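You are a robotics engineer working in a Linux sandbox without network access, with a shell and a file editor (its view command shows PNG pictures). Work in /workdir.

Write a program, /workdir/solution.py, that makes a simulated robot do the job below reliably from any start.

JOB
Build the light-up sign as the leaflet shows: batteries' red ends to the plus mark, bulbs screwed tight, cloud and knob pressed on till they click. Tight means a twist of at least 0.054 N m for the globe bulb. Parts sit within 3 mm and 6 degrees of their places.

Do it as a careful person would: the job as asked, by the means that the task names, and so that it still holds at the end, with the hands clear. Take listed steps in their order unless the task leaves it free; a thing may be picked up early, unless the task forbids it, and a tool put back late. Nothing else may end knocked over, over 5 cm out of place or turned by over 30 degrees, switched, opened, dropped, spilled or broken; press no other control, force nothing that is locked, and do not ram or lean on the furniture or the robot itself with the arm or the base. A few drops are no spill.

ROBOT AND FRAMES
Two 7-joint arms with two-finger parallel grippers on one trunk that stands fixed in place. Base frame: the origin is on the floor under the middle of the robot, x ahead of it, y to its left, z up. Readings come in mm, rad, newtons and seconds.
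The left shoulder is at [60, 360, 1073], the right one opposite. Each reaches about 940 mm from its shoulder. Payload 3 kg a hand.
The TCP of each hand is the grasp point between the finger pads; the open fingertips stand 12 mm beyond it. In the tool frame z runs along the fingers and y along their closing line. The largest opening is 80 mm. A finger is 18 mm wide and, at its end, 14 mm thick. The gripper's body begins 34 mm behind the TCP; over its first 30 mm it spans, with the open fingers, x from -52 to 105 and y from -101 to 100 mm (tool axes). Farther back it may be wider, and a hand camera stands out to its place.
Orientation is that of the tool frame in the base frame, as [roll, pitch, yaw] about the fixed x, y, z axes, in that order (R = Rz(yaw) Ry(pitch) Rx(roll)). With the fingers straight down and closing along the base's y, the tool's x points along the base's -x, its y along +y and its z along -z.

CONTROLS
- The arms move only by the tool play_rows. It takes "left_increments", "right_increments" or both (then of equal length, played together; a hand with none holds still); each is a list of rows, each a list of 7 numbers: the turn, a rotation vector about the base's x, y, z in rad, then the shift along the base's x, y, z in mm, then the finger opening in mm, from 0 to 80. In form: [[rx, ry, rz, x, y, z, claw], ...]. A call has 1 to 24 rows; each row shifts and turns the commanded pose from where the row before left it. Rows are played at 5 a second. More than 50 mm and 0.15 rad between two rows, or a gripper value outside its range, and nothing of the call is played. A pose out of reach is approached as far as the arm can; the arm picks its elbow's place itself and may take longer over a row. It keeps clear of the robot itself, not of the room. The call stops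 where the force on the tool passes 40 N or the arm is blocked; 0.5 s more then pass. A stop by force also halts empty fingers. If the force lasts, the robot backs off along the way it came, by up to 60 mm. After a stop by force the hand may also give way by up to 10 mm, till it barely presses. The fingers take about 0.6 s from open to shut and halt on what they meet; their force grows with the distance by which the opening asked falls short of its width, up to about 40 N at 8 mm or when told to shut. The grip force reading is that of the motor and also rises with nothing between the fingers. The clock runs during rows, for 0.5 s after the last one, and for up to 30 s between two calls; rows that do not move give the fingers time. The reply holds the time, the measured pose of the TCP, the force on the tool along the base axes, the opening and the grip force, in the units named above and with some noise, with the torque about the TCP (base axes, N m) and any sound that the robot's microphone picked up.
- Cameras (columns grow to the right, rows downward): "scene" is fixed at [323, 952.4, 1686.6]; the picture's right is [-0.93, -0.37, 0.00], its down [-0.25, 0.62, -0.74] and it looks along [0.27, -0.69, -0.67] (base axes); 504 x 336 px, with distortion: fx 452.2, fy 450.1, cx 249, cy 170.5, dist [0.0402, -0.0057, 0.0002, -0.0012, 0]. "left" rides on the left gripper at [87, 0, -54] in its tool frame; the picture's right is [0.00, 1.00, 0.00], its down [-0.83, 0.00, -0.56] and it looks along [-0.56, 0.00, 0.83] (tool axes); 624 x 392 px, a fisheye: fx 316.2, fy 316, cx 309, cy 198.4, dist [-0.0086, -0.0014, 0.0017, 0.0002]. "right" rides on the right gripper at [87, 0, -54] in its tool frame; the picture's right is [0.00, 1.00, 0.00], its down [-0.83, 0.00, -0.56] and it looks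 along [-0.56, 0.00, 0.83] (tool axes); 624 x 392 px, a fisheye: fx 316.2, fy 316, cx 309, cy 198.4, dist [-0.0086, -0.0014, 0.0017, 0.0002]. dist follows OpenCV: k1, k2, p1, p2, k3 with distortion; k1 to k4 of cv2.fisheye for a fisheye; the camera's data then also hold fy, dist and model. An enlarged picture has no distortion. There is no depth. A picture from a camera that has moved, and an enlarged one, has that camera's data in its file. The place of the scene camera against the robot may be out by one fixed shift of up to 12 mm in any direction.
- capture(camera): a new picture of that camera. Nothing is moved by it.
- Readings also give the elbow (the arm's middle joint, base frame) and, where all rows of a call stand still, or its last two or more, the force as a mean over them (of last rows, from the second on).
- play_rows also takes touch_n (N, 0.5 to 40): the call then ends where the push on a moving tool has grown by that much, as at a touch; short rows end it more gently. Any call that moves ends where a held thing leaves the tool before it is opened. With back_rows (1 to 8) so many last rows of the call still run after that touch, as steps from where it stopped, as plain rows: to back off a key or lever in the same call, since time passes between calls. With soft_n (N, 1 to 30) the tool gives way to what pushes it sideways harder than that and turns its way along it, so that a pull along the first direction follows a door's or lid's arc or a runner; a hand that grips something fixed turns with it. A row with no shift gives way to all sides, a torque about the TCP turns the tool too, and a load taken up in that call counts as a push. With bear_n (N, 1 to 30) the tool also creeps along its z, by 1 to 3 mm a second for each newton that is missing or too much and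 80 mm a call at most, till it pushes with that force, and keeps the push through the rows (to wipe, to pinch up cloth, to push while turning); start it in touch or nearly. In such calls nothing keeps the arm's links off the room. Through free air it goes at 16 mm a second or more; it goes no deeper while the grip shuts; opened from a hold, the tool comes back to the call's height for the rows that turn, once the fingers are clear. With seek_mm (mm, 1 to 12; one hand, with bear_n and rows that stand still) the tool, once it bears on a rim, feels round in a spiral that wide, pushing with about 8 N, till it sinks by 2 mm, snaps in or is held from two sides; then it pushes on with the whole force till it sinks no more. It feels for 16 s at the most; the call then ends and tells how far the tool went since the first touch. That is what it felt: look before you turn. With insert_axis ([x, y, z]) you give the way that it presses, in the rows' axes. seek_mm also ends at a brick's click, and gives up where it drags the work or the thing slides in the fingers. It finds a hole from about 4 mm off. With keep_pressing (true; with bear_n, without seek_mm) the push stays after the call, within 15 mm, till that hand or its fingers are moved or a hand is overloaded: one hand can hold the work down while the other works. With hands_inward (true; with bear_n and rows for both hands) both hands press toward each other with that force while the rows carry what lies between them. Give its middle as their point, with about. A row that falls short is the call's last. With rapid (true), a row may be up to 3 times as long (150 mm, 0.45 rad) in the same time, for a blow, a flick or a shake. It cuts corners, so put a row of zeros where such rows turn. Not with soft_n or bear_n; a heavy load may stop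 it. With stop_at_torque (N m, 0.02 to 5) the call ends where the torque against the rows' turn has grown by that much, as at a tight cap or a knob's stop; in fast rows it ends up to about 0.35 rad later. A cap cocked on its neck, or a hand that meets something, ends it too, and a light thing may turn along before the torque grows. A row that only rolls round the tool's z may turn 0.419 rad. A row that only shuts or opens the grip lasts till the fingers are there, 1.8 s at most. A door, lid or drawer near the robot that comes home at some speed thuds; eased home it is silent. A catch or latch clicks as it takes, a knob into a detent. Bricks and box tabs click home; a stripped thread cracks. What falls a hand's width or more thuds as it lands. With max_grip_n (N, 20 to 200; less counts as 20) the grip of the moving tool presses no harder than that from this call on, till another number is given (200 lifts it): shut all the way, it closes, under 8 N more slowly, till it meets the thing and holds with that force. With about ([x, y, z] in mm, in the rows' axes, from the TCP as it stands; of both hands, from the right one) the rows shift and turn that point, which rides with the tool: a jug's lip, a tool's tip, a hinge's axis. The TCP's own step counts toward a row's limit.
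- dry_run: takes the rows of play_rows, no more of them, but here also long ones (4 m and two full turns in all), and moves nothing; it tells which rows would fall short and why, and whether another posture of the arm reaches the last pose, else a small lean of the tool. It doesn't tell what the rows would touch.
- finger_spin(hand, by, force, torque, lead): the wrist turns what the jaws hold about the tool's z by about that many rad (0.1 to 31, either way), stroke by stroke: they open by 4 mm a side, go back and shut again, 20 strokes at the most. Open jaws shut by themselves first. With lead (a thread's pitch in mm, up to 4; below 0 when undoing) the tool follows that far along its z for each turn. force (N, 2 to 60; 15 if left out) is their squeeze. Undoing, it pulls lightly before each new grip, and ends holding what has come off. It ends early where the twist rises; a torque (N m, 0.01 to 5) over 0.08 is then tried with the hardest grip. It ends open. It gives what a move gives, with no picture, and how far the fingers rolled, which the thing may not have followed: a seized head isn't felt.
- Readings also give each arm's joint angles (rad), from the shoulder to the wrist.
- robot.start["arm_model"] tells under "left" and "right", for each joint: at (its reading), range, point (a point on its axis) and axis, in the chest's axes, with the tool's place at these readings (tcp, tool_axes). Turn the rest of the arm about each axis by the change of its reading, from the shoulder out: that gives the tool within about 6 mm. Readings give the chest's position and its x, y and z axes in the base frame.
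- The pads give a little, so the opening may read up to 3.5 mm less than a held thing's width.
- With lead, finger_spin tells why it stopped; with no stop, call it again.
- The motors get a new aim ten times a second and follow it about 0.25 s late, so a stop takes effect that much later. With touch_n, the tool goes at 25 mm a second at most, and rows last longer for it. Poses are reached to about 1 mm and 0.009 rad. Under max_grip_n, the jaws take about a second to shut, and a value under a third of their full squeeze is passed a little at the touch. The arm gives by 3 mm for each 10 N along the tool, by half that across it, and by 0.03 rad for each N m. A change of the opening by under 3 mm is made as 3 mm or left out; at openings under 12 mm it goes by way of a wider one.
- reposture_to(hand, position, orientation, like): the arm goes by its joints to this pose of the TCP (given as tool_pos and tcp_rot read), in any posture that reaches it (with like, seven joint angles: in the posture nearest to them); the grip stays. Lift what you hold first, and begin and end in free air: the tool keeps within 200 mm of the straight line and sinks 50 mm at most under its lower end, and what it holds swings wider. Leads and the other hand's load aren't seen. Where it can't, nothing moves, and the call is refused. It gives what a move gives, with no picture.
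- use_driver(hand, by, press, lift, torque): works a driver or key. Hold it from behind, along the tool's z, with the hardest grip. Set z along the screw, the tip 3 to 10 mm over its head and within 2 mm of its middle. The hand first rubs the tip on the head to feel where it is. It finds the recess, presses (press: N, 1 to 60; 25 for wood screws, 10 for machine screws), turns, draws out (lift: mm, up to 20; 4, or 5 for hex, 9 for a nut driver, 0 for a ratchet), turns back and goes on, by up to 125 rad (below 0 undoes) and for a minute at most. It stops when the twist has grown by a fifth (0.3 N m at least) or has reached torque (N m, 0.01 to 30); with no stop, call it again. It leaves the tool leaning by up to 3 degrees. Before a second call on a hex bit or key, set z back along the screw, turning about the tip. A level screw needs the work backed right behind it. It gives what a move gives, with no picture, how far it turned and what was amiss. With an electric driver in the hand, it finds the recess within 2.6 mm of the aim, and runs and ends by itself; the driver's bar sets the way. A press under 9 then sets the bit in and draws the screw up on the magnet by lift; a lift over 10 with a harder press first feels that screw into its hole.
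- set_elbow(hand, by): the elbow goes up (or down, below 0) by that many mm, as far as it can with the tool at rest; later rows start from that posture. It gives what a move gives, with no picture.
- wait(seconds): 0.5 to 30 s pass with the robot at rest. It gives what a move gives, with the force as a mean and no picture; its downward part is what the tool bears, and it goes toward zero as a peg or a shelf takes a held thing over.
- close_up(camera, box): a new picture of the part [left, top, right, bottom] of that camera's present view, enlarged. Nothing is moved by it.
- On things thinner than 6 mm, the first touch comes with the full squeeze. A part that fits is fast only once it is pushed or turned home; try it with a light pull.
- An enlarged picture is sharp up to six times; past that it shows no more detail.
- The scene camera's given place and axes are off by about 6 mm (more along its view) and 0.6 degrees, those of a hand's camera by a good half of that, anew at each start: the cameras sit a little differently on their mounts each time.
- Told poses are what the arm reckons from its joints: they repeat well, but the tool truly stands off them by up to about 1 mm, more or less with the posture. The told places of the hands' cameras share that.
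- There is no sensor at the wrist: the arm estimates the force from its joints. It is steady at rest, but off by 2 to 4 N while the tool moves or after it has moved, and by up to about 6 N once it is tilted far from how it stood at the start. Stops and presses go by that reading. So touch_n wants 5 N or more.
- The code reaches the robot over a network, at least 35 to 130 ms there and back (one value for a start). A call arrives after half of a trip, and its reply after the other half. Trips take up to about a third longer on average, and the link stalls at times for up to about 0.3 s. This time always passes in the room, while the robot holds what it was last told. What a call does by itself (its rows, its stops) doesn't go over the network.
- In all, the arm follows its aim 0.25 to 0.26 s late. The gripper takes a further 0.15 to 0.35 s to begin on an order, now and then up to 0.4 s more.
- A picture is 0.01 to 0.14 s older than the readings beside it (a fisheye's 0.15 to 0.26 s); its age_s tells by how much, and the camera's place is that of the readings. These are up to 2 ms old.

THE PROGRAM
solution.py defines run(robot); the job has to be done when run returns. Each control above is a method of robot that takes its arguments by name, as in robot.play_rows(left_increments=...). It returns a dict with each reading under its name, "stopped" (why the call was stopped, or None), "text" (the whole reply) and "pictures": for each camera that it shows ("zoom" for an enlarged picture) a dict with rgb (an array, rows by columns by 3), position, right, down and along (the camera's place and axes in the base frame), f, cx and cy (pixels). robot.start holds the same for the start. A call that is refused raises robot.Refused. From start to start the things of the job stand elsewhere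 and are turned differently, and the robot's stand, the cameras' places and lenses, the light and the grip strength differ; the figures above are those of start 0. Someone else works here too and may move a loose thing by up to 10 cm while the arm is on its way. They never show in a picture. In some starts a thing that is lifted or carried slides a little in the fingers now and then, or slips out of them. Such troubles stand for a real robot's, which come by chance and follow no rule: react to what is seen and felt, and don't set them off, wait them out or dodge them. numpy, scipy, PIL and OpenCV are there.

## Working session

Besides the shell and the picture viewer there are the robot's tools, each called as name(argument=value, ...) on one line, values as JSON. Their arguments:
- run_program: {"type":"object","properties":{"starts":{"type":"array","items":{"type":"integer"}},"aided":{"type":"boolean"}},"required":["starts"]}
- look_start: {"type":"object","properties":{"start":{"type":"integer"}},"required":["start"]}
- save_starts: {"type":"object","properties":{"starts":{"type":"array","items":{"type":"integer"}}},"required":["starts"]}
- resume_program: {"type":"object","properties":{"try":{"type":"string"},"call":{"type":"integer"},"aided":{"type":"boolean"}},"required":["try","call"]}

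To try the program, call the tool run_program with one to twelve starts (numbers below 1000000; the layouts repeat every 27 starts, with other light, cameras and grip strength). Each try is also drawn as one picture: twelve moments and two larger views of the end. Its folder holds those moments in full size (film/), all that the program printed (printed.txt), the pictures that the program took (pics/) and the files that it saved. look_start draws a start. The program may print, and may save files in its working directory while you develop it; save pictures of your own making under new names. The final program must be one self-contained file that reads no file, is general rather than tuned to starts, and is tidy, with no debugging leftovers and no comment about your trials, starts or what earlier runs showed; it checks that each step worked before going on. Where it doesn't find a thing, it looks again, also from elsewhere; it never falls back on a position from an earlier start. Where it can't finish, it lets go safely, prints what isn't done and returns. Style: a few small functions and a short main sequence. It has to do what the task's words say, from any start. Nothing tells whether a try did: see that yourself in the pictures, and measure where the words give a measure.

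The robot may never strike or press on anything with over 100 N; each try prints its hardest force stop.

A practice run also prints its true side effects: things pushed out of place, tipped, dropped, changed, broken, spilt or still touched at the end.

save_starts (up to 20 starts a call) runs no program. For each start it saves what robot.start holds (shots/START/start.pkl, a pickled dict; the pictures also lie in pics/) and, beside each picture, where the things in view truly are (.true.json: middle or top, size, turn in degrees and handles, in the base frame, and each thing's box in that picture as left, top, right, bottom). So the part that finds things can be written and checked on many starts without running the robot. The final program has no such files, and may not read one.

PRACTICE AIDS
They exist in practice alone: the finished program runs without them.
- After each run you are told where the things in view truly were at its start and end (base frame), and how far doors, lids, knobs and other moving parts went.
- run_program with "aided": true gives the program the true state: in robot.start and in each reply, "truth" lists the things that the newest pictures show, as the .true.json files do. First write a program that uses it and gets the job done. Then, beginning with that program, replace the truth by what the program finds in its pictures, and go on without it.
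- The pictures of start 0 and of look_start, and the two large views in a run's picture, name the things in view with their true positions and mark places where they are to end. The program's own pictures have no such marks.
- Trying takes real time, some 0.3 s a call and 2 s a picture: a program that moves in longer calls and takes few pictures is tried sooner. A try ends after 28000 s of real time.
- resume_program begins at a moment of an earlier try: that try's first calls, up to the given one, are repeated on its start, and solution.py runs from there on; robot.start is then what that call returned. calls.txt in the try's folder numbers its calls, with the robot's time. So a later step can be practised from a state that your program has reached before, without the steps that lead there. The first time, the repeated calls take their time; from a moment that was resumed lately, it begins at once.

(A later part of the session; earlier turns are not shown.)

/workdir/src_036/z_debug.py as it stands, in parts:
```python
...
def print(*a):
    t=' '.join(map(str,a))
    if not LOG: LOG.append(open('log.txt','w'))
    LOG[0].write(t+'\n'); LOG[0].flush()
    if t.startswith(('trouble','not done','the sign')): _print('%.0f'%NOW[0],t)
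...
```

View /workdir/runs/036_start224/film.png

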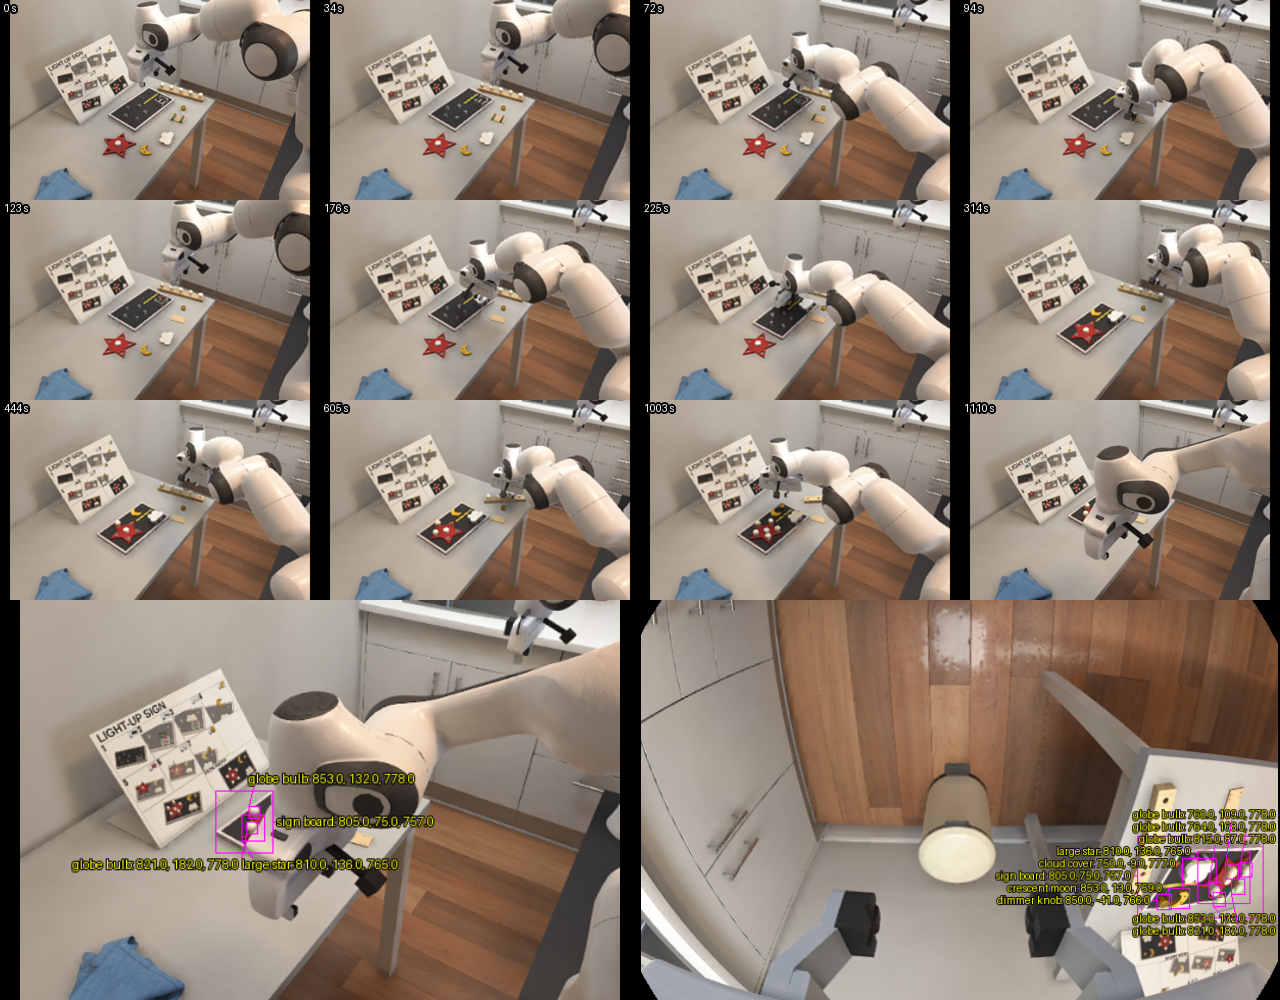

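run_program(starts=[227,240,241,242,256,257,258,259,260,261,262,263])

```text
start 227: the program ran to its end; ended at 1176 s after 510 calls; force stops 0; side effects: none; picture: runs/037_start227/film.png
truly, at the start (base frame, mm): sign board middle [795.0, 61.0, 757.0], turned -85.0 degrees; large star middle [791.0, 346.0, 751.0], turned -79.0 degrees; crescent moon middle [604.0, 366.0, 745.0], turned -74.0 degrees; globe bulb middle [677.0, -143.0, 767.0], turned -90.0 degrees; globe bulb middle [732.0, -143.0, 767.0], turned -90.0 degrees; globe bulb middle [787.0, -144.0, 767.0], turned -90.0 degrees; globe bulb middle [842.0, -144.0, 767.0], turned -90.0 degrees; globe bulb middle [897.0, -144.0, 767.0], turned -90.0 degrees; small battery middle [600.0, 43.0, 751.0], turned -72.0 degrees; small battery middle [640.0, 56.0, 751.0], turned -72.0 degrees; cloud cover middle [623.0, 178.0, 747.0], turned -89.0 degrees; dimmer knob middle [656.0, -73.0, 748.0], turned -96.0 degrees; battery rest middle [620.0, 50.0, 744.0], turned -72.0 degrees; bulb holder middle [787.0, -144.0, 749.0], turned -90.0 degrees
truly, at the end (base frame, mm): sign board middle [790.0, 66.0, 757.0], turned -82.0 degrees; large star middle [782.0, 126.0, 765.0], turned -82.0 degrees; crescent moon middle [850.0, 14.0, 759.0], turned -82.0 degrees; globe bulb middle [825.0, 131.0, 778.0], turned -109.0 degrees; globe bulb middle [784.0, 173.0, 778.0], turned -169.0 degrees; globe bulb middle [798.0, 79.0, 778.0], turned 162.0 degrees; globe bulb middle [731.0, 147.0, 778.0], turned 161.0 degrees; globe bulb middle [740.0, 89.0, 778.0], turned 161.0 degrees; cloud cover middle [754.0, -28.0, 777.0], turned -82.0 degrees; dimmer knob middle [858.0, -39.0, 766.0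], turned -88.0 degrees
the sign is built

start 240: the program ran to its end; ended at 1257 s after 553 calls; force stops 1, the hardest at 40 N; side effects: none; picture: runs/037_start240/film.png
truly, at the start (base frame, mm): sign board middle [779.0, 91.0, 757.0], turned -90.0 degrees; large star middle [783.0, 377.0, 751.0], turned -70.0 degrees; crescent moon middle [643.0, 360.0, 745.0], turned -131.0 degrees; globe bulb middle [586.0, -157.0, 767.0], turned -89.0 degrees; globe bulb middle [641.0, -157.0, 767.0], turned -89.0 degrees; globe bulb middle [696.0, -156.0, 767.0], turned -89.0 degrees; globe bulb middle [751.0, -156.0, 767.0], turned -89.0 degrees; globe bulb middle [806.0, -155.0, 767.0], turned -89.0 degrees; small battery middle [573.0, 122.0, 751.0], turned -113.0 degrees; small battery middle [612.0, 105.0, 751.0], turned -113.0 degrees; cloud cover middle [603.0, 222.0, 747.0], turned -94.0 degrees; dimmer knob middle [667.0, -102.0, 748.0], turned -83.0 degrees; battery rest middle [592.0, 114.0, 744.0], turned -113.0 degrees; bulb holder middle [696.0, -156.0, 749.0], turned -89.0 degrees
truly, at the end (base frame, mm): sign board middle [775.0, 91.0, 757.0], turned -89.0 degrees; large star middle [776.0, 151.0, 765.0], turned -89.0 degrees; crescent moon middle [828.0, 32.0, 759.0], turned -89.0 degrees; globe bulb middle [818.0, 152.0, 778.0], turned 125.0 degrees; globe bulb middle [783.0, 199.0, 778.0], turned 124.0 degrees; globe bulb middle [785.0, 104.0, 778.0], turned -86.0 degrees; globe bulb middle [727.0, 180.0, 778.0], turned -87.0 degrees; globe bulb middle [728.0, 121.0, 778.0], turned -177.0 degrees; cloud cover middle [727.0, 3.0, 777.0], turned -89.0 degrees; dimmer knob middle [829.0, -21.0, 766.0], turned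 -84.0 degrees
trouble: the hand does not get there
trouble: the hand does not get there
the sign is built

start 241: the program ran to its end; ended at 1056 s after 447 calls; force stops 2, the hardest at 40 N; side effects: none; picture: runs/037_start241/film.png
truly, at the start (base frame, mm): sign board middle [772.0, 67.0, 757.0], turned -90.0 degrees; large star middle [751.0, 354.0, 751.0], turned -94.0 degrees; crescent moon middle [622.0, 333.0, 745.0], turned -117.0 degrees; globe bulb middle [574.0, -145.0, 767.0], turned -95.0 degrees; globe bulb middle [628.0, -150.0, 767.0], turned -95.0 degrees; globe bulb middle [683.0, -155.0, 767.0], turned -95.0 degrees; globe bulb middle [738.0, -159.0, 767.0], turned -95.0 degrees; globe bulb middle [793.0, -164.0, 767.0], turned -95.0 degrees; small battery middle [596.0, 87.0, 751.0], turned -107.0 degrees; small battery middle [636.0, 75.0, 751.0], turned -107.0 degrees; cloud cover middle [608.0, 237.0, 747.0], turned -98.0 degrees; dimmer knob middle [633.0, 20.0, 748.0], turned -67.0 degrees; battery rest middle [616.0, 81.0, 744.0], turned -107.0 degrees; bulb holder middle [683.0, -155.0, 749.0], turned -95.0 degrees; leaflet middle [1044.0, 131.0, 873.0], turned -78.0 degrees
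truly, at the end (base frame, mm): sign board middle [764.0, 76.0, 757.0], turned -87.0 degrees; large star middle [762.0, 137.0, 765.0], turned -87.0 degrees; crescent moon middle [819.0, 19.0, 759.0], turned -88.0 degrees; globe bulb middle [805.0, 138.0, 778.0], turned 126.0 degrees; globe bulb middle [769.0, 184.0, 778.0], turned 126.0 degrees; globe bulb middle [773.0, 89.0, 778.0], turned 125.0 degrees; globe bulb middle [714.0, 163.0, 778.0], turned 124.0 degrees; globe bulb middle [716.0, 105.0, 778.0], turned 126.0 degrees; cloud cover middle [719.0, -14.0, 777.0], turned -87.0 degrees; dimmer knob middle [821.0, -34.0, 766.0], turned -69.0 degrees
the sign is built

start 242: the program ran to its end; ended at 1163 s after 527 calls; force stops 0; side effects: none; picture: runs/037_start242/film.png
truly, at the start (base frame, mm): sign board middle [773.0, 77.0, 757.0], turned -86.0 degrees; large star middle [826.0, 356.0, 751.0], turned -65.0 degrees; crescent moon middle [647.0, 321.0, 745.0], turned -118.0 degrees; globe bulb middle [619.0, -157.0, 767.0], turned -91.0 degrees; globe bulb middle [674.0, -159.0, 767.0], turned -91.0 degrees; globe bulb middle [729.0, -160.0, 767.0], turned -91.0 degrees; globe bulb middle [784.0, -161.0, 767.0], turned -91.0 degrees; globe bulb middle [839.0, -163.0, 767.0], turned -91.0 degrees; small battery middle [568.0, 96.0, 751.0], turned -103.0 degrees; small battery middle [609.0, 87.0, 751.0], turned -103.0 degrees; cloud cover middle [586.0, 191.0, 747.0], turned -86.0 degrees; dimmer knob middle [638.0, -73.0, 748.0], turned -109.0 degrees; battery rest middle [589.0, 91.0, 744.0], turned -103.0 degrees; bulb holder middle [729.0, -160.0, 749.0], turned -91.0 degrees
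truly, at the end (base frame, mm): sign board middle [769.0, 82.0, 757.0], turned -83.0 degrees; large star middle [763.0, 142.0, 765.0], turned -83.0 degrees; crescent moon middle [827.0, 28.0, 759.0], turned -83.0 degrees; globe bulb middle [806.0, 146.0, 778.0], turned 131.0 degrees; globe bulb middle [766.0, 190.0, 778.0], turned 157.0 degrees; globe bulb middle [777.0, 95.0, 778.0], turned 159.0 degrees; globe bulb middle [713.0, 165.0, 778.0], turned 156.0 degrees; globe bulb middle [719.0, 107.0, 778.0], turned 160.0 degrees; cloud cover middle [730.0, -11.0, 777.0], turned -83.0 degrees; dimmer knob middle [833.0, -25.0, 766.0], turned -102.0 degrees
trouble: the battery does not sit in its place
trouble: the battery lay askew
the sign is built

start 256: the program ran to its end; ended at 1093 s after 453 calls; force stops 0; side effects: none; picture: runs/037_start256/film.png
truly, at the start (base frame, mm): sign board middle [793.0, 72.0, 757.0], turned -90.0 degrees; large star middle [806.0, 379.0, 751.0], turned -82.0 degrees; crescent moon middle [612.0, 332.0, 745.0], turned -126.0 degrees; globe bulb middle [588.0, -113.0, 767.0], turned -94.0 degrees; globe bulb middle [643.0, -117.0, 767.0], turned -94.0 degrees; globe bulb middle [698.0, -121.0, 767.0], turned -94.0 degrees; globe bulb middle [752.0, -126.0, 767.0], turned -94.0 degrees; globe bulb middle [807.0, -130.0, 767.0], turned -94.0 degrees; small battery middle [596.0, 70.0, 751.0], turned -87.0 degrees; small battery middle [638.0, 72.0, 751.0], turned -87.0 degrees; cloud cover middle [600.0, 159.0, 747.0], turned -60.0 degrees; dimmer knob middle [641.0, -9.0, 748.0], turned -84.0 degrees; battery rest middle [617.0, 71.0, 744.0], turned -87.0 degrees; bulb holder middle [698.0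, -121.0, 749.0], turned -94.0 degrees
truly, at the end (base frame, mm): sign board middle [788.0, 76.0, 757.0], turned -87.0 degrees; large star middle [786.0, 137.0, 765.0], turned -87.0 degrees; crescent moon middle [843.0, 20.0, 759.0], turned -87.0 degrees; globe bulb middle [829.0, 139.0, 778.0], turned 125.0 degrees; globe bulb middle [792.0, 184.0, 778.0], turned 125.0 degrees; globe bulb middle [797.0, 89.0, 778.0], turned 156.0 degrees; globe bulb middle [737.0, 163.0, 778.0], turned 153.0 degrees; globe bulb middle [740.0, 104.0, 778.0], turned 127.0 degrees; cloud cover middle [744.0, -14.0, 777.0], turned -87.0 degrees; dimmer knob middle [846.0, -34.0, 766.0], turned -76.0 degrees
the sign is built

start 257: the program ran to its end; ended at 1120 s after 474 calls; force stops 0; side effects: none; picture: runs/037_start257/film.png
truly, at the start (base frame, mm): sign board middle [785.0, 60.0, 757.0], turned -88.0 degrees; large star middle [787.0, 358.0, 751.0], turned -64.0 degrees; crescent moon middle [631.0, 282.0, 745.0], turned -115.0 degrees; globe bulb middle [572.0, -143.0, 767.0], turned -95.0 degrees; globe bulb middle [627.0, -148.0, 767.0], turned -95.0 degrees; globe bulb middle [682.0, -152.0, 767.0], turned -95.0 degrees; globe bulb middle [736.0, -157.0, 767.0], turned -95.0 degrees; globe bulb middle [791.0, -162.0, 767.0], turned -95.0 degrees; small battery middle [597.0, 53.0, 751.0], turned -109.0 degrees; small battery middle [637.0, 39.0, 751.0], turned -109.0 degrees; cloud cover middle [614.0, 186.0, 747.0], turned -89.0 degrees; dimmer knob middle [648.0, -37.0, 748.0], turned -112.0 degrees; bulb holder middle [682.0, -152.0, 749.0], turned -95.0 degrees; battery rest middle [617.0, 46.0, 744.0], turned -109.0 degrees
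truly, at the end (base frame, mm): sign board middle [781.0, 63.0, 757.0], turned -86.0 degrees; large star middle [777.0, 123.0, 765.0], turned -86.0 degrees; crescent moon middle [837.0, 7.0, 759.0], turned -86.0 degrees; globe bulb middle [820.0, 126.0, 778.0], turned 125.0 degrees; globe bulb middle [782.0, 171.0, 778.0], turned 126.0 degrees; globe bulb middle [789.0, 76.0, 778.0], turned 157.0 degrees; globe bulb middle [728.0, 149.0, 778.0], turned 155.0 degrees; globe bulb middle [732.0, 90.0, 778.0], turned 154.0 degrees; cloud cover middle [738.0, -28.0, 777.0], turned -86.0 degrees; dimmer knob middle [841.0, -46.0, 766.0], turned -108.0 degrees
the sign is built

start 258: the program ran to its end; ended at 1125 s after 501 calls; force stops 0; side effects: none; picture: runs/037_start258/film.png
truly, at the start (base frame, mm): sign board middle [814.0, 65.0, 757.0], turned -97.0 degrees; large star middle [786.0, 389.0, 751.0], turned -67.0 degrees; crescent moon middle [602.0, 354.0, 745.0], turned -120.0 degrees; globe bulb middle [609.0, -152.0, 767.0], turned -86.0 degrees; globe bulb middle [663.0, -149.0, 767.0], turned -86.0 degrees; globe bulb middle [718.0, -145.0, 767.0], turned -86.0 degrees; globe bulb middle [773.0, -141.0, 767.0], turned -86.0 degrees; globe bulb middle [828.0, -138.0, 767.0], turned -86.0 degrees; small battery middle [599.0, 68.0, 751.0], turned -72.0 degrees; small battery middle [639.0, 81.0, 751.0], turned -72.0 degrees; cloud cover middle [637.0, 169.0, 747.0], turned -81.0 degrees; dimmer knob middle [591.0, -57.0, 748.0], turned -101.0 degrees; bulb holder middle [718.0, -145.0, 749.0], turned -86.0 degrees; battery rest middle [619.0, 75.0, 744.0], turned -72.0 degrees
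truly, at the end (base frame, mm): sign board middle [809.0, 74.0, 757.0], turned -93.0 degrees; large star middle [813.0, 134.0, 765.0], turned -93.0 degrees; crescent moon middle [858.0, 12.0, 759.0], turned -93.0 degrees; globe bulb middle [856.0, 132.0, 778.0], turned 120.0 degrees; globe bulb middle [824.0, 181.0, 778.0], turned 118.0 degrees; globe bulb middle [819.0, 86.0, 778.0], turned 150.0 degrees; globe bulb middle [767.0, 166.0, 778.0], turned 149.0 degrees; globe bulb middle [764.0, 107.0, 778.0], turned 148.0 degrees; cloud cover middle [755.0, -11.0, 777.0], turned -93.0 degrees; dimmer knob middle [855.0, -42.0, 766.0], turned -72.0 degrees
the sign is built

start 259: the program ran to its end; ended at 1093 s after 492 calls; force stops 0; side effects: none; picture: runs/037_start259/film.png
truly, at the start (base frame, mm): sign board middle [796.0, 56.0, 757.0], turned -92.0 degrees; large star middle [763.0, 353.0, 751.0], turned -99.0 degrees; crescent moon middle [614.0, 373.0, 745.0], turned -81.0 degrees; globe bulb middle [637.0, -162.0, 767.0], turned -84.0 degrees; globe bulb middle [691.0, -157.0, 767.0], turned -84.0 degrees; globe bulb middle [746.0, -151.0, 767.0], turned -84.0 degrees; globe bulb middle [801.0, -145.0, 767.0], turned -84.0 degrees; globe bulb middle [855.0, -139.0, 767.0], turned -84.0 degrees; small battery middle [599.0, 50.0, 751.0], turned -61.0 degrees; small battery middle [635.0, 70.0, 751.0], turned -61.0 degrees; cloud cover middle [635.0, 187.0, 747.0], turned -108.0 degrees; dimmer knob middle [580.0, -19.0, 748.0], turned -115.0 degrees; battery rest middle [617.0, 60.0, 744.0], turned -61.0 degrees; bulb holder middle [746.0, -151.0, 749.0], turned -84.0 degrees
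truly, at the end (base frame, mm): sign board middle [796.0, 56.0, 757.0], turned -90.0 degrees; large star middle [798.0, 117.0, 765.0], turned -90.0 degrees; crescent moon middle [848.0, -4.0, 759.0], turned -90.0 degrees; globe bulb middle [841.0, 116.0, 778.0], turned 124.0 degrees; globe bulb middle [806.0, 164.0, 778.0], turned 151.0 degrees; globe bulb middle [806.0, 68.0, 778.0], turned 153.0 degrees; globe bulb middle [750.0, 146.0, 778.0], turned 153.0 degrees; globe bulb middle [750.0, 87.0, 778.0], turned 154.0 degrees; cloud cover middle [746.0, -31.0, 777.0], turned -90.0 degrees; dimmer knob middle [847.0, -57.0, 766.0], turned -85.0 degrees
the sign is built

start 260: the program ran to its end; ended at 1102 s after 465 calls; force stops 0; side effects: none; picture: runs/037_start260/film.png
truly, at the start (base frame, mm): sign board middle [815.0, 81.0, 757.0], turned -93.0 degrees; large star middle [863.0, 376.0, 751.0], turned -83.0 degrees; crescent moon middle [592.0, 267.0, 745.0], turned -124.0 degrees; globe bulb middle [654.0, -146.0, 767.0], turned -84.0 degrees; globe bulb middle [709.0, -140.0, 767.0], turned -84.0 degrees; globe bulb middle [764.0, -134.0, 767.0], turned -84.0 degrees; globe bulb middle [818.0, -129.0, 767.0], turned -84.0 degrees; globe bulb middle [873.0, -123.0, 767.0], turned -84.0 degrees; small battery middle [603.0, 53.0, 751.0], turned -94.0 degrees; small battery middle [645.0, 50.0, 751.0], turned -94.0 degrees; cloud cover middle [722.0, 310.0, 747.0], turned -78.0 degrees; dimmer knob middle [633.0, -10.0, 748.0], turned -76.0 degrees; battery rest middle [624.0, 52.0, 744.0], turned -94.0 degrees; bulb holder middle [764.0, -134.0, 749.0], turned -84.0 degrees
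truly, at the end (base frame, mm): sign board middle [813.0, 88.0, 757.0], turned -89.0 degrees; large star middle [813.0, 148.0, 765.0], turned -89.0 degrees; crescent moon middle [865.0, 28.0, 759.0], turned -89.0 degrees; globe bulb middle [856.0, 148.0, 778.0], turned 124.0 degrees; globe bulb middle [821.0, 195.0, 778.0], turned 154.0 degrees; globe bulb middle [822.0, 100.0, 778.0], turned 152.0 degrees; globe bulb middle [765.0, 176.0, 778.0], turned 151.0 degrees; globe bulb middle [766.0, 118.0, 778.0], turned 123.0 degrees; cloud cover middle [764.0, -1.0, 777.0], turned -89.0 degrees; dimmer knob middle [866.0, -25.0, 766.0], turned -76.0 degrees
the sign is built

start 261: the program ran to its end; ended at 1191 s after 515 calls; force stops 0; side effects: none; picture: runs/037_start261/film.png
truly, at the start (base frame, mm): sign board middle [810.0, 59.0, 757.0], turned -87.0 degrees; large star middle [824.0, 328.0, 751.0], turned -72.0 degrees; crescent moon middle [668.0, 333.0, 745.0], turned -111.0 degrees; globe bulb middle [666.0, -161.0, 767.0], turned -90.0 degrees; globe bulb middle [721.0, -161.0, 767.0], turned -90.0 degrees; globe bulb middle [776.0, -160.0, 767.0], turned -90.0 degrees; globe bulb middle [831.0, -160.0, 767.0], turned -90.0 degrees; globe bulb middle [886.0, -160.0, 767.0], turned -90.0 degrees; small battery middle [579.0, 115.0, 751.0], turned -104.0 degrees; small battery middle [620.0, 105.0, 751.0], turned -104.0 degrees; cloud cover middle [644.0, 197.0, 747.0], turned -94.0 degrees; dimmer knob middle [681.0, 3.0, 748.0], turned -98.0 degrees; battery rest middle [600.0, 110.0, 744.0], turned -104.0 degrees; bulb holder middle [776.0, -160.0, 749.0], turned -90.0 degrees
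truly, at the end (base frame, mm): sign board middle [807.0, 63.0, 757.0], turned -86.0 degrees; large star middle [804.0, 123.0, 765.0], turned -86.0 degrees; crescent moon middle [863.0, 7.0, 759.0], turned -86.0 degrees; globe bulb middle [847.0, 126.0, 778.0], turned 126.0 degrees; globe bulb middle [809.0, 171.0, 778.0], turned 125.0 degrees; globe bulb middle [816.0, 76.0, 778.0], turned 124.0 degrees; globe bulb middle [755.0, 149.0, 778.0], turned 126.0 degrees; globe bulb middle [759.0, 90.0, 778.0], turned 124.0 degrees; cloud cover middle [764.0, -28.0, 777.0], turned -86.0 degrees; dimmer knob middle [867.0, -46.0, 766.0], turned -96.0 degrees
the sign is built

start 262: the program ran to its end; ended at 1227 s after 530 calls; force stops 1, the hardest at 40 N; side effects: none; picture: runs/037_start262/film.png
truly, at the start (base frame, mm): sign board middle [801.0, 80.0, 757.0], turned -88.0 degrees; large star middle [806.0, 370.0, 751.0], turned -97.0 degrees; crescent moon middle [632.0, 334.0, 745.0], turned -105.0 degrees; globe bulb middle [703.0, -119.0, 767.0], turned -98.0 degrees; globe bulb middle [757.0, -127.0, 767.0], turned -98.0 degrees; globe bulb middle [812.0, -134.0, 767.0], turned -98.0 degrees; globe bulb middle [866.0, -142.0, 767.0], turned -98.0 degrees; globe bulb middle [921.0, -150.0, 767.0], turned -98.0 degrees; small battery middle [604.0, 50.0, 751.0], turned -85.0 degrees; small battery middle [645.0, 53.0, 751.0], turned -85.0 degrees; cloud cover middle [603.0, 202.0, 747.0], turned -92.0 degrees; dimmer knob middle [672.0, -56.0, 748.0], turned -86.0 degrees; battery rest middle [625.0, 51.0, 744.0], turned -85.0 degrees; bulb holder middle [812.0, -134.0, 749.0], turned -98.0 degrees
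truly, at the end (base frame, mm): sign board middle [795.0, 96.0, 757.0], turned -76.0 degrees; large star middle [781.0, 155.0, 765.0], turned -76.0 degrees; crescent moon middle [860.0, 51.0, 759.0], turned -76.0 degrees; globe bulb middle [823.0, 165.0, 778.0], turned -88.0 degrees; globe bulb middle [778.0, 202.0, 778.0], turned -104.0 degrees; globe bulb middle [801.0, 110.0, 778.0], turned -162.0 degrees; globe bulb middle [728.0, 171.0, 778.0], turned -103.0 degrees; globe bulb middle [743.0, 114.0, 778.0], turned -163.0 degrees; small battery middle [756.0, -5.0, 763.0], turned -76.0 degrees; cloud cover middle [769.0, -1.0, 777.0], turned -76.0 degrees; dimmer knob middle [873.0, -1.0, 766.0], turned -68.0 degrees
the sign is built

start 263: the program ran to its end; ended at 1069 s after 479 calls; force stops 1, the hardest at 40 N; side effects: none; picture: runs/037_start263/film.png
truly, at the start (base frame, mm): sign board middle [794.0, 68.0, 757.0], turned -102.0 degrees; large star middle [780.0, 351.0, 751.0], turned -85.0 degrees; crescent moon middle [630.0, 333.0, 745.0], turned -88.0 degrees; globe bulb middle [665.0, -144.0, 767.0], turned -91.0 degrees; globe bulb middle [720.0, -145.0, 767.0], turned -91.0 degrees; globe bulb middle [775.0, -146.0, 767.0], turned -91.0 degrees; globe bulb middle [830.0, -147.0, 767.0], turned -91.0 degrees; globe bulb middle [885.0, -148.0, 767.0], turned -91.0 degrees; small battery middle [575.0, 126.0, 751.0], turned -110.0 degrees; small battery middle [615.0, 111.0, 751.0], turned -110.0 degrees; cloud cover middle [603.0, 235.0, 747.0], turned -101.0 degrees; dimmer knob middle [616.0, -36.0, 748.0], turned -62.0 degrees; battery rest middle [595.0, 119.0, 744.0], turned -110.0 degrees; bulb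 holder middle [775.0, -146.0, 749.0], turned -91.0 degrees
truly, at the end (base frame, mm): sign board middle [792.0, 71.0, 757.0], turned -100.0 degrees; large star middle [803.0, 131.0, 765.0], turned -99.0 degrees; crescent moon middle [833.0, 3.0, 759.0], turned -100.0 degrees; globe bulb middle [845.0, 123.0, 778.0], turned 113.0 degrees; globe bulb middle [819.0, 176.0, 778.0], turned 173.0 degrees; globe bulb middle [803.0, 82.0, 778.0], turned 143.0 degrees; globe bulb middle [761.0, 167.0, 778.0], turned 143.0 degrees; globe bulb middle [751.0, 109.0, 778.0], turned 142.0 degrees; cloud cover middle [728.0, -7.0, 777.0], turned -100.0 degrees; dimmer knob middle [824.0, -49.0, 766.0], turned -41.0 degrees
the sign is built
```

```bash
cd /workdir; cat > /tmp/chk37.py <<'E'
import numpy as np
R={
227:[(790,66,-82),(782,126,-82),(850,14,-82),(825,131),(784,173),(798,79),(731,147),(740,89),(754,-28,-82),(858,-39)],
240:[(775,91,-89),(776,151,-89),(828,32,-89),(818,152),(783,199),(785,104),(727,180),(728,121),(727,3,-89),(829,-21)],
241:[(764,76,-87),(762,137,-87),(819,19,-88),(805,138),(769,184),(773,89),(714,163),(716,105),(719,-14,-87),(821,-34)],
242:[(769,82,-83),(763,142,-83),(827,28,-83),(806,146),(766,190),(777,95),(713,165),(719,107),(730,-11,-83),(833,-25)],
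256:[(788,76,-87),(786,137,-87),(843,20,-87),(829,139),(792,184),(797,89),(737,163),(740,104),(744,-14,-87),(846,-34)],
257:[(781,63,-86),(777,123,-86),(837,7,-86),(820,126),(782,171),(789,76),(728,149),(732,90),(738,-28,-86),(841,-46)],
258:[(809,74,-93),(813,134,-93),(858,12,-93),(856,132),(824,181),(819,86),(767,166),(764,107),(755,-11,-93),(855,-42)],
259:[(796,56,-90),(798,117,-90),(848,-4,-90),(841,116),(806,164),(806,68),(750,146),(750,87),(746,-31,-90),(847,-57)],
260:[(813,88,-89),(813,148,-89),(865,28,-89),(856,148),(821,195),(822,100),(765,176),(766,118),(764,-1,-89),(866,-25)],
261:[(807,63,-86),(804,123,-86),(863,7,-86),(847,126),(809,171),(816,76),(755,149),(759,90),(764,-28,-86),(867,-46)],
262:[(795,96,-76),(781,155,-76),(860,51,-76),(823,165),(778,202),(801,110),(728,171),(743,114),(769,-1,-76),(873,-1)],
263:[(792,71,-100),(803,131,-99),(833,3,-100),(845,123),(819,176),(803,82),(761,167),(751,109),(728,-7,-100),(824,-49)]}
L={}
for s,r in R.items():
    a=np.radians(r[0][2]); M=np.array([[np.cos(a),np.sin(a)],[-np.sin(a),np.cos(a)]])
    L[s]=np.array([M@(np.array(p[:2])-r[0][:2]) for p in r[1:]])
med=np.median(list(L.values()),axis=0); print(med.round(1).tolist())
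for s in R: print(s,np.linalg.norm(L[s]-med,axis=1).round(1),[p[2]-R[s][0][2] for p in R[s][1:] if len(p)>2])
E
python3 /tmp/chk37.py; echo; head -5 runs/037_start240/calls.txt | cut -c1-250; for s in 240 241 262 263; do echo "== $s"; grep -n -i -E "stop|force" runs/037_start$s/calls.txt | grep -v finger_spin | head -8 | cut -c1-260; done; ls runs/037_start242/pics | head -50; cat mont.py
```

```text
[[-60.4, 1.1], [59.8, 52.0], [-60.1, 44.0], [-107.6, 9.6], [-12.4, 9.6], [-89.5, -46.4], [-30.5, -46.5], [87.7, -49.5], [113.0, 52.1]]
227 [0.7 0.2 0.7 1.  0.6 1.2 0.8 0.8 0.8] [0, 0, 0]
240 [1.  0.1 0.1 0.4 0.8 0.4 0.3 0.6 0.1] [0, 0, 0]
241 [0.6 0.  0.4 1.1 0.2 1.1 0.9 0.3 0.9] [0, -1, 0]
242 [0.3 1.3 1.2 0.6 0.5 1.  0.4 0.6 1.9] [0, 0, 0]
256 [0.6 1.  0.7 0.1 0.2 0.1 0.1 0.8 0.1] [0, 0, 0]
257 [1.  0.1 0.8 1.1 0.7 0.4 0.6 0.2 0.2] [0, 0, 0]
258 [0.4 0.5 0.3 0.2 0.3 0.4 0.2 0.  0.5] [0, 0, 0]
259 [1.1 0.2 1.  0.6 0.6 0.7 0.7 0.9 1.1] [0, 0, 0]
260 [0.4 1.5 0.9 0.8 0.7 0.6 0.3 1.1 1.4] [0, 0, 0]
261 [0.4 0.1 0.3 0.1 0.3 0.6 0.5 0.2 0.2] [0, 0, 0]
262 [0.5 0.5 0.2 0.8 0.5 0.6 0.6 0.8 0.1] [0, 0, 0]
263 [0.9 0.2 0.9 1.3 0.8 0.8 0.6 0.2 0.4] [1, 0, 0]

1 2.8 s play_rows
2 4.3 s play_rows
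3 5.5 s play_rows
4 6.3 s play_rows
5 6.3 s capture
== 240
== 241
== 262
== 263
000_left.json
000_left.png
000_right.json
000_right.png
000_scene.json
000_scene.png
006_left.json
006_left.png
010_zoom.json
010_zoom.png
013_zoom.json
013_zoom.png
017_zoom.json
017_zoom.png
021_zoom.json
021_zoom.png
024_zoom.json
024_zoom.png
028_left.json
028_left.png
032_left.json
032_left.png
036_zoom.json
036_zoom.png
040_zoom.json
040_zoom.png
044_zoom.json
044_zoom.png
045_zoom.json
045_zoom.png
062_zoom.json
062_zoom.png
066_left.json
066_left.png
070_zoom.json
070_zoom.png
090_left.json
090_left.png
093_zoom.json
093_zoom.png
097_zoom.json
097_zoom.png
101_zoom.json
101_zoom.png
102_zoom.json
102_zoom.png
112_zoom.json
112_zoom.png
122_left.json
122_left.png
import sys,cv2,numpy as np
def mont(files,out,cols=3,sz=624,flip=False,gain=1.0):
    ims=[]
    for f in files:
        a=cv2.imread(f)
        if a is None: a=np.zeros((sz,sz,3),np.uint8)
        if flip: a=a[::-1,::-1]
        s=sz/max(a.shape[:2]); a=cv2.resize(a,None,fx=s,fy=s,interpolation=cv2.INTER_AREA)
        if gain!=1: a=(255*(a/255.)**(1/gain)).astype(np.uint8)
        b=np.zeros((sz,sz,3),np.uint8); b[:a.shape[0],:a.shape[1]]=a[:sz,:sz]
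        cv2.putText(b,f.split('/')[-1][:-4],(4,16),0,0.5,(0,255,255),1)
        ims.append(b)
    while len(ims)%cols: ims.append(np.zeros_like(ims[0]))
    cv2.imwrite(out,np.vstack([np.hstack(ims[i:i+cols]) for i in range(0,len(ims),cols)]))
if __name__=='__main__':
    import argparse
    p=argparse.ArgumentParser(); p.add_argument('out'); p.add_argument('files',nargs='+'); p.add_argument('-c',type=int,default=3); p.add_argument('-s',type=int,default=624); p.add_argument('-f',action='store_true'); p.add_argument('-g',type=float,default=1.0)
    a=p.parse_args(); mont(a.files,a.out,a.c,a.s,a.f,a.g)
```

View /workdir/runs/037_start240/film.png

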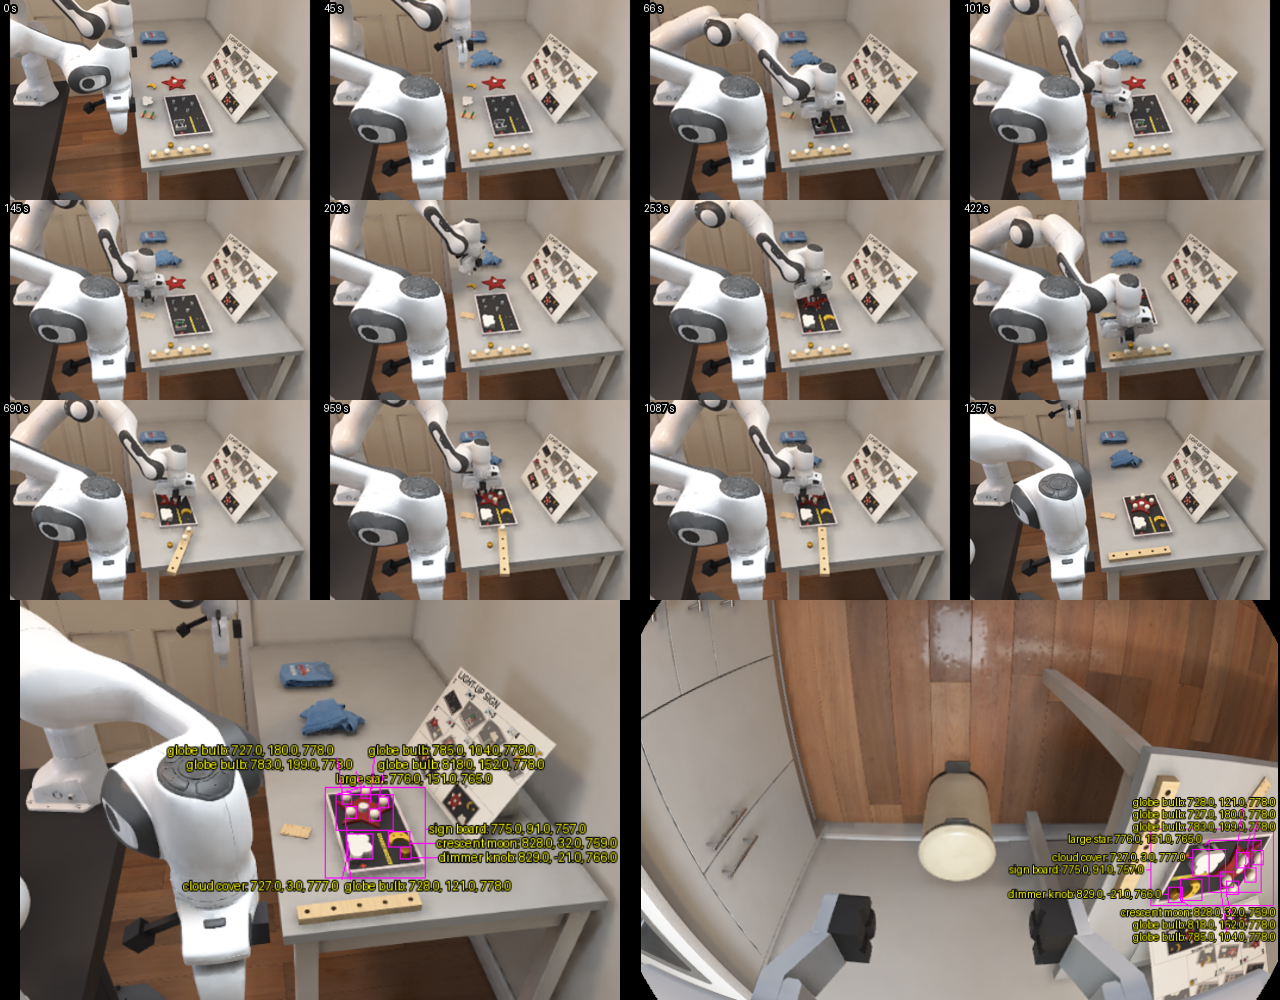

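```bash
cd /workdir; P=runs/037_start242/pics; python3 mont.py /tmp/m242.png $P/040_zoom.png $P/044_zoom.png $P/045_zoom.png $P/062_zoom.png $P/070_zoom.png $P/093_zoom.png $P/102_zoom.png $P/112_zoom.png $(ls $P/*_zoom.png | awk -F/ '{n=$NF+0; if(n>112 && n<200) print}' | head -8) -c 4 -s 380 -g 1.3; sed -n 44,66p runs/037_start242/calls.txt | tr '\n' ';'
```

```text
44 70.0 s play_rows;45 71.7 s play_rows;46 80.9 s play_rows;47 82.2 s play_rows;48 83.8 s play_rows;49 84.5 s play_rows;50 85.2 s play_rows;51 85.3 s close_up;52 88.3 s play_rows;53 89.0 s play_rows;54 89.1 s capture;55 93.2 s play_rows;56 94.0 s play_rows;57 94.0 s close_up;58 98.0 s play_rows;59 98.8 s play_rows;60 102.1 s play_rows;61 103.5 s play_rows;62 104.4 s play_rows;63 106.0 s play_rows;64 108.5 s play_rows;65 110.0 s play_rows;66 114.2 s play_rows;
```

View /tmp/m242.png

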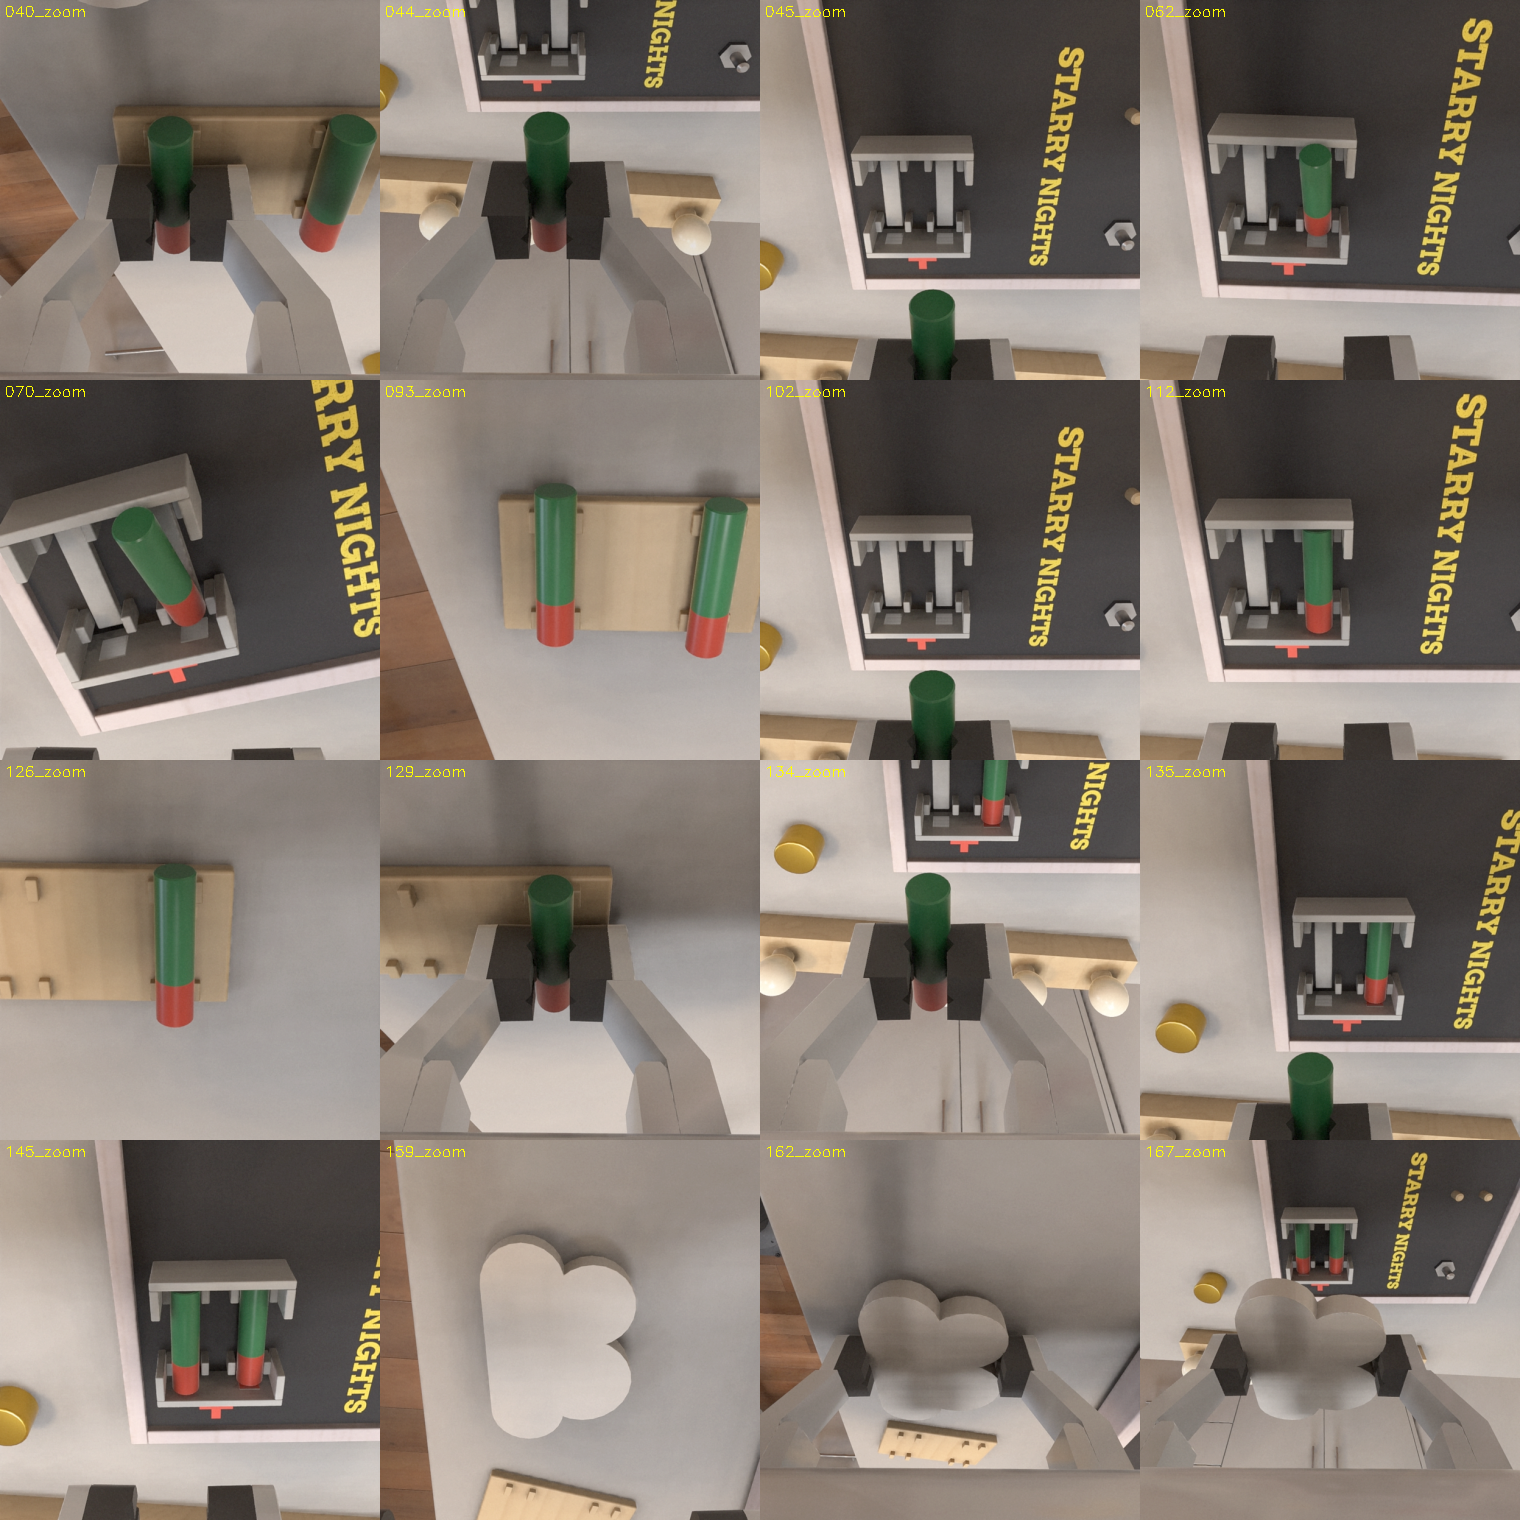

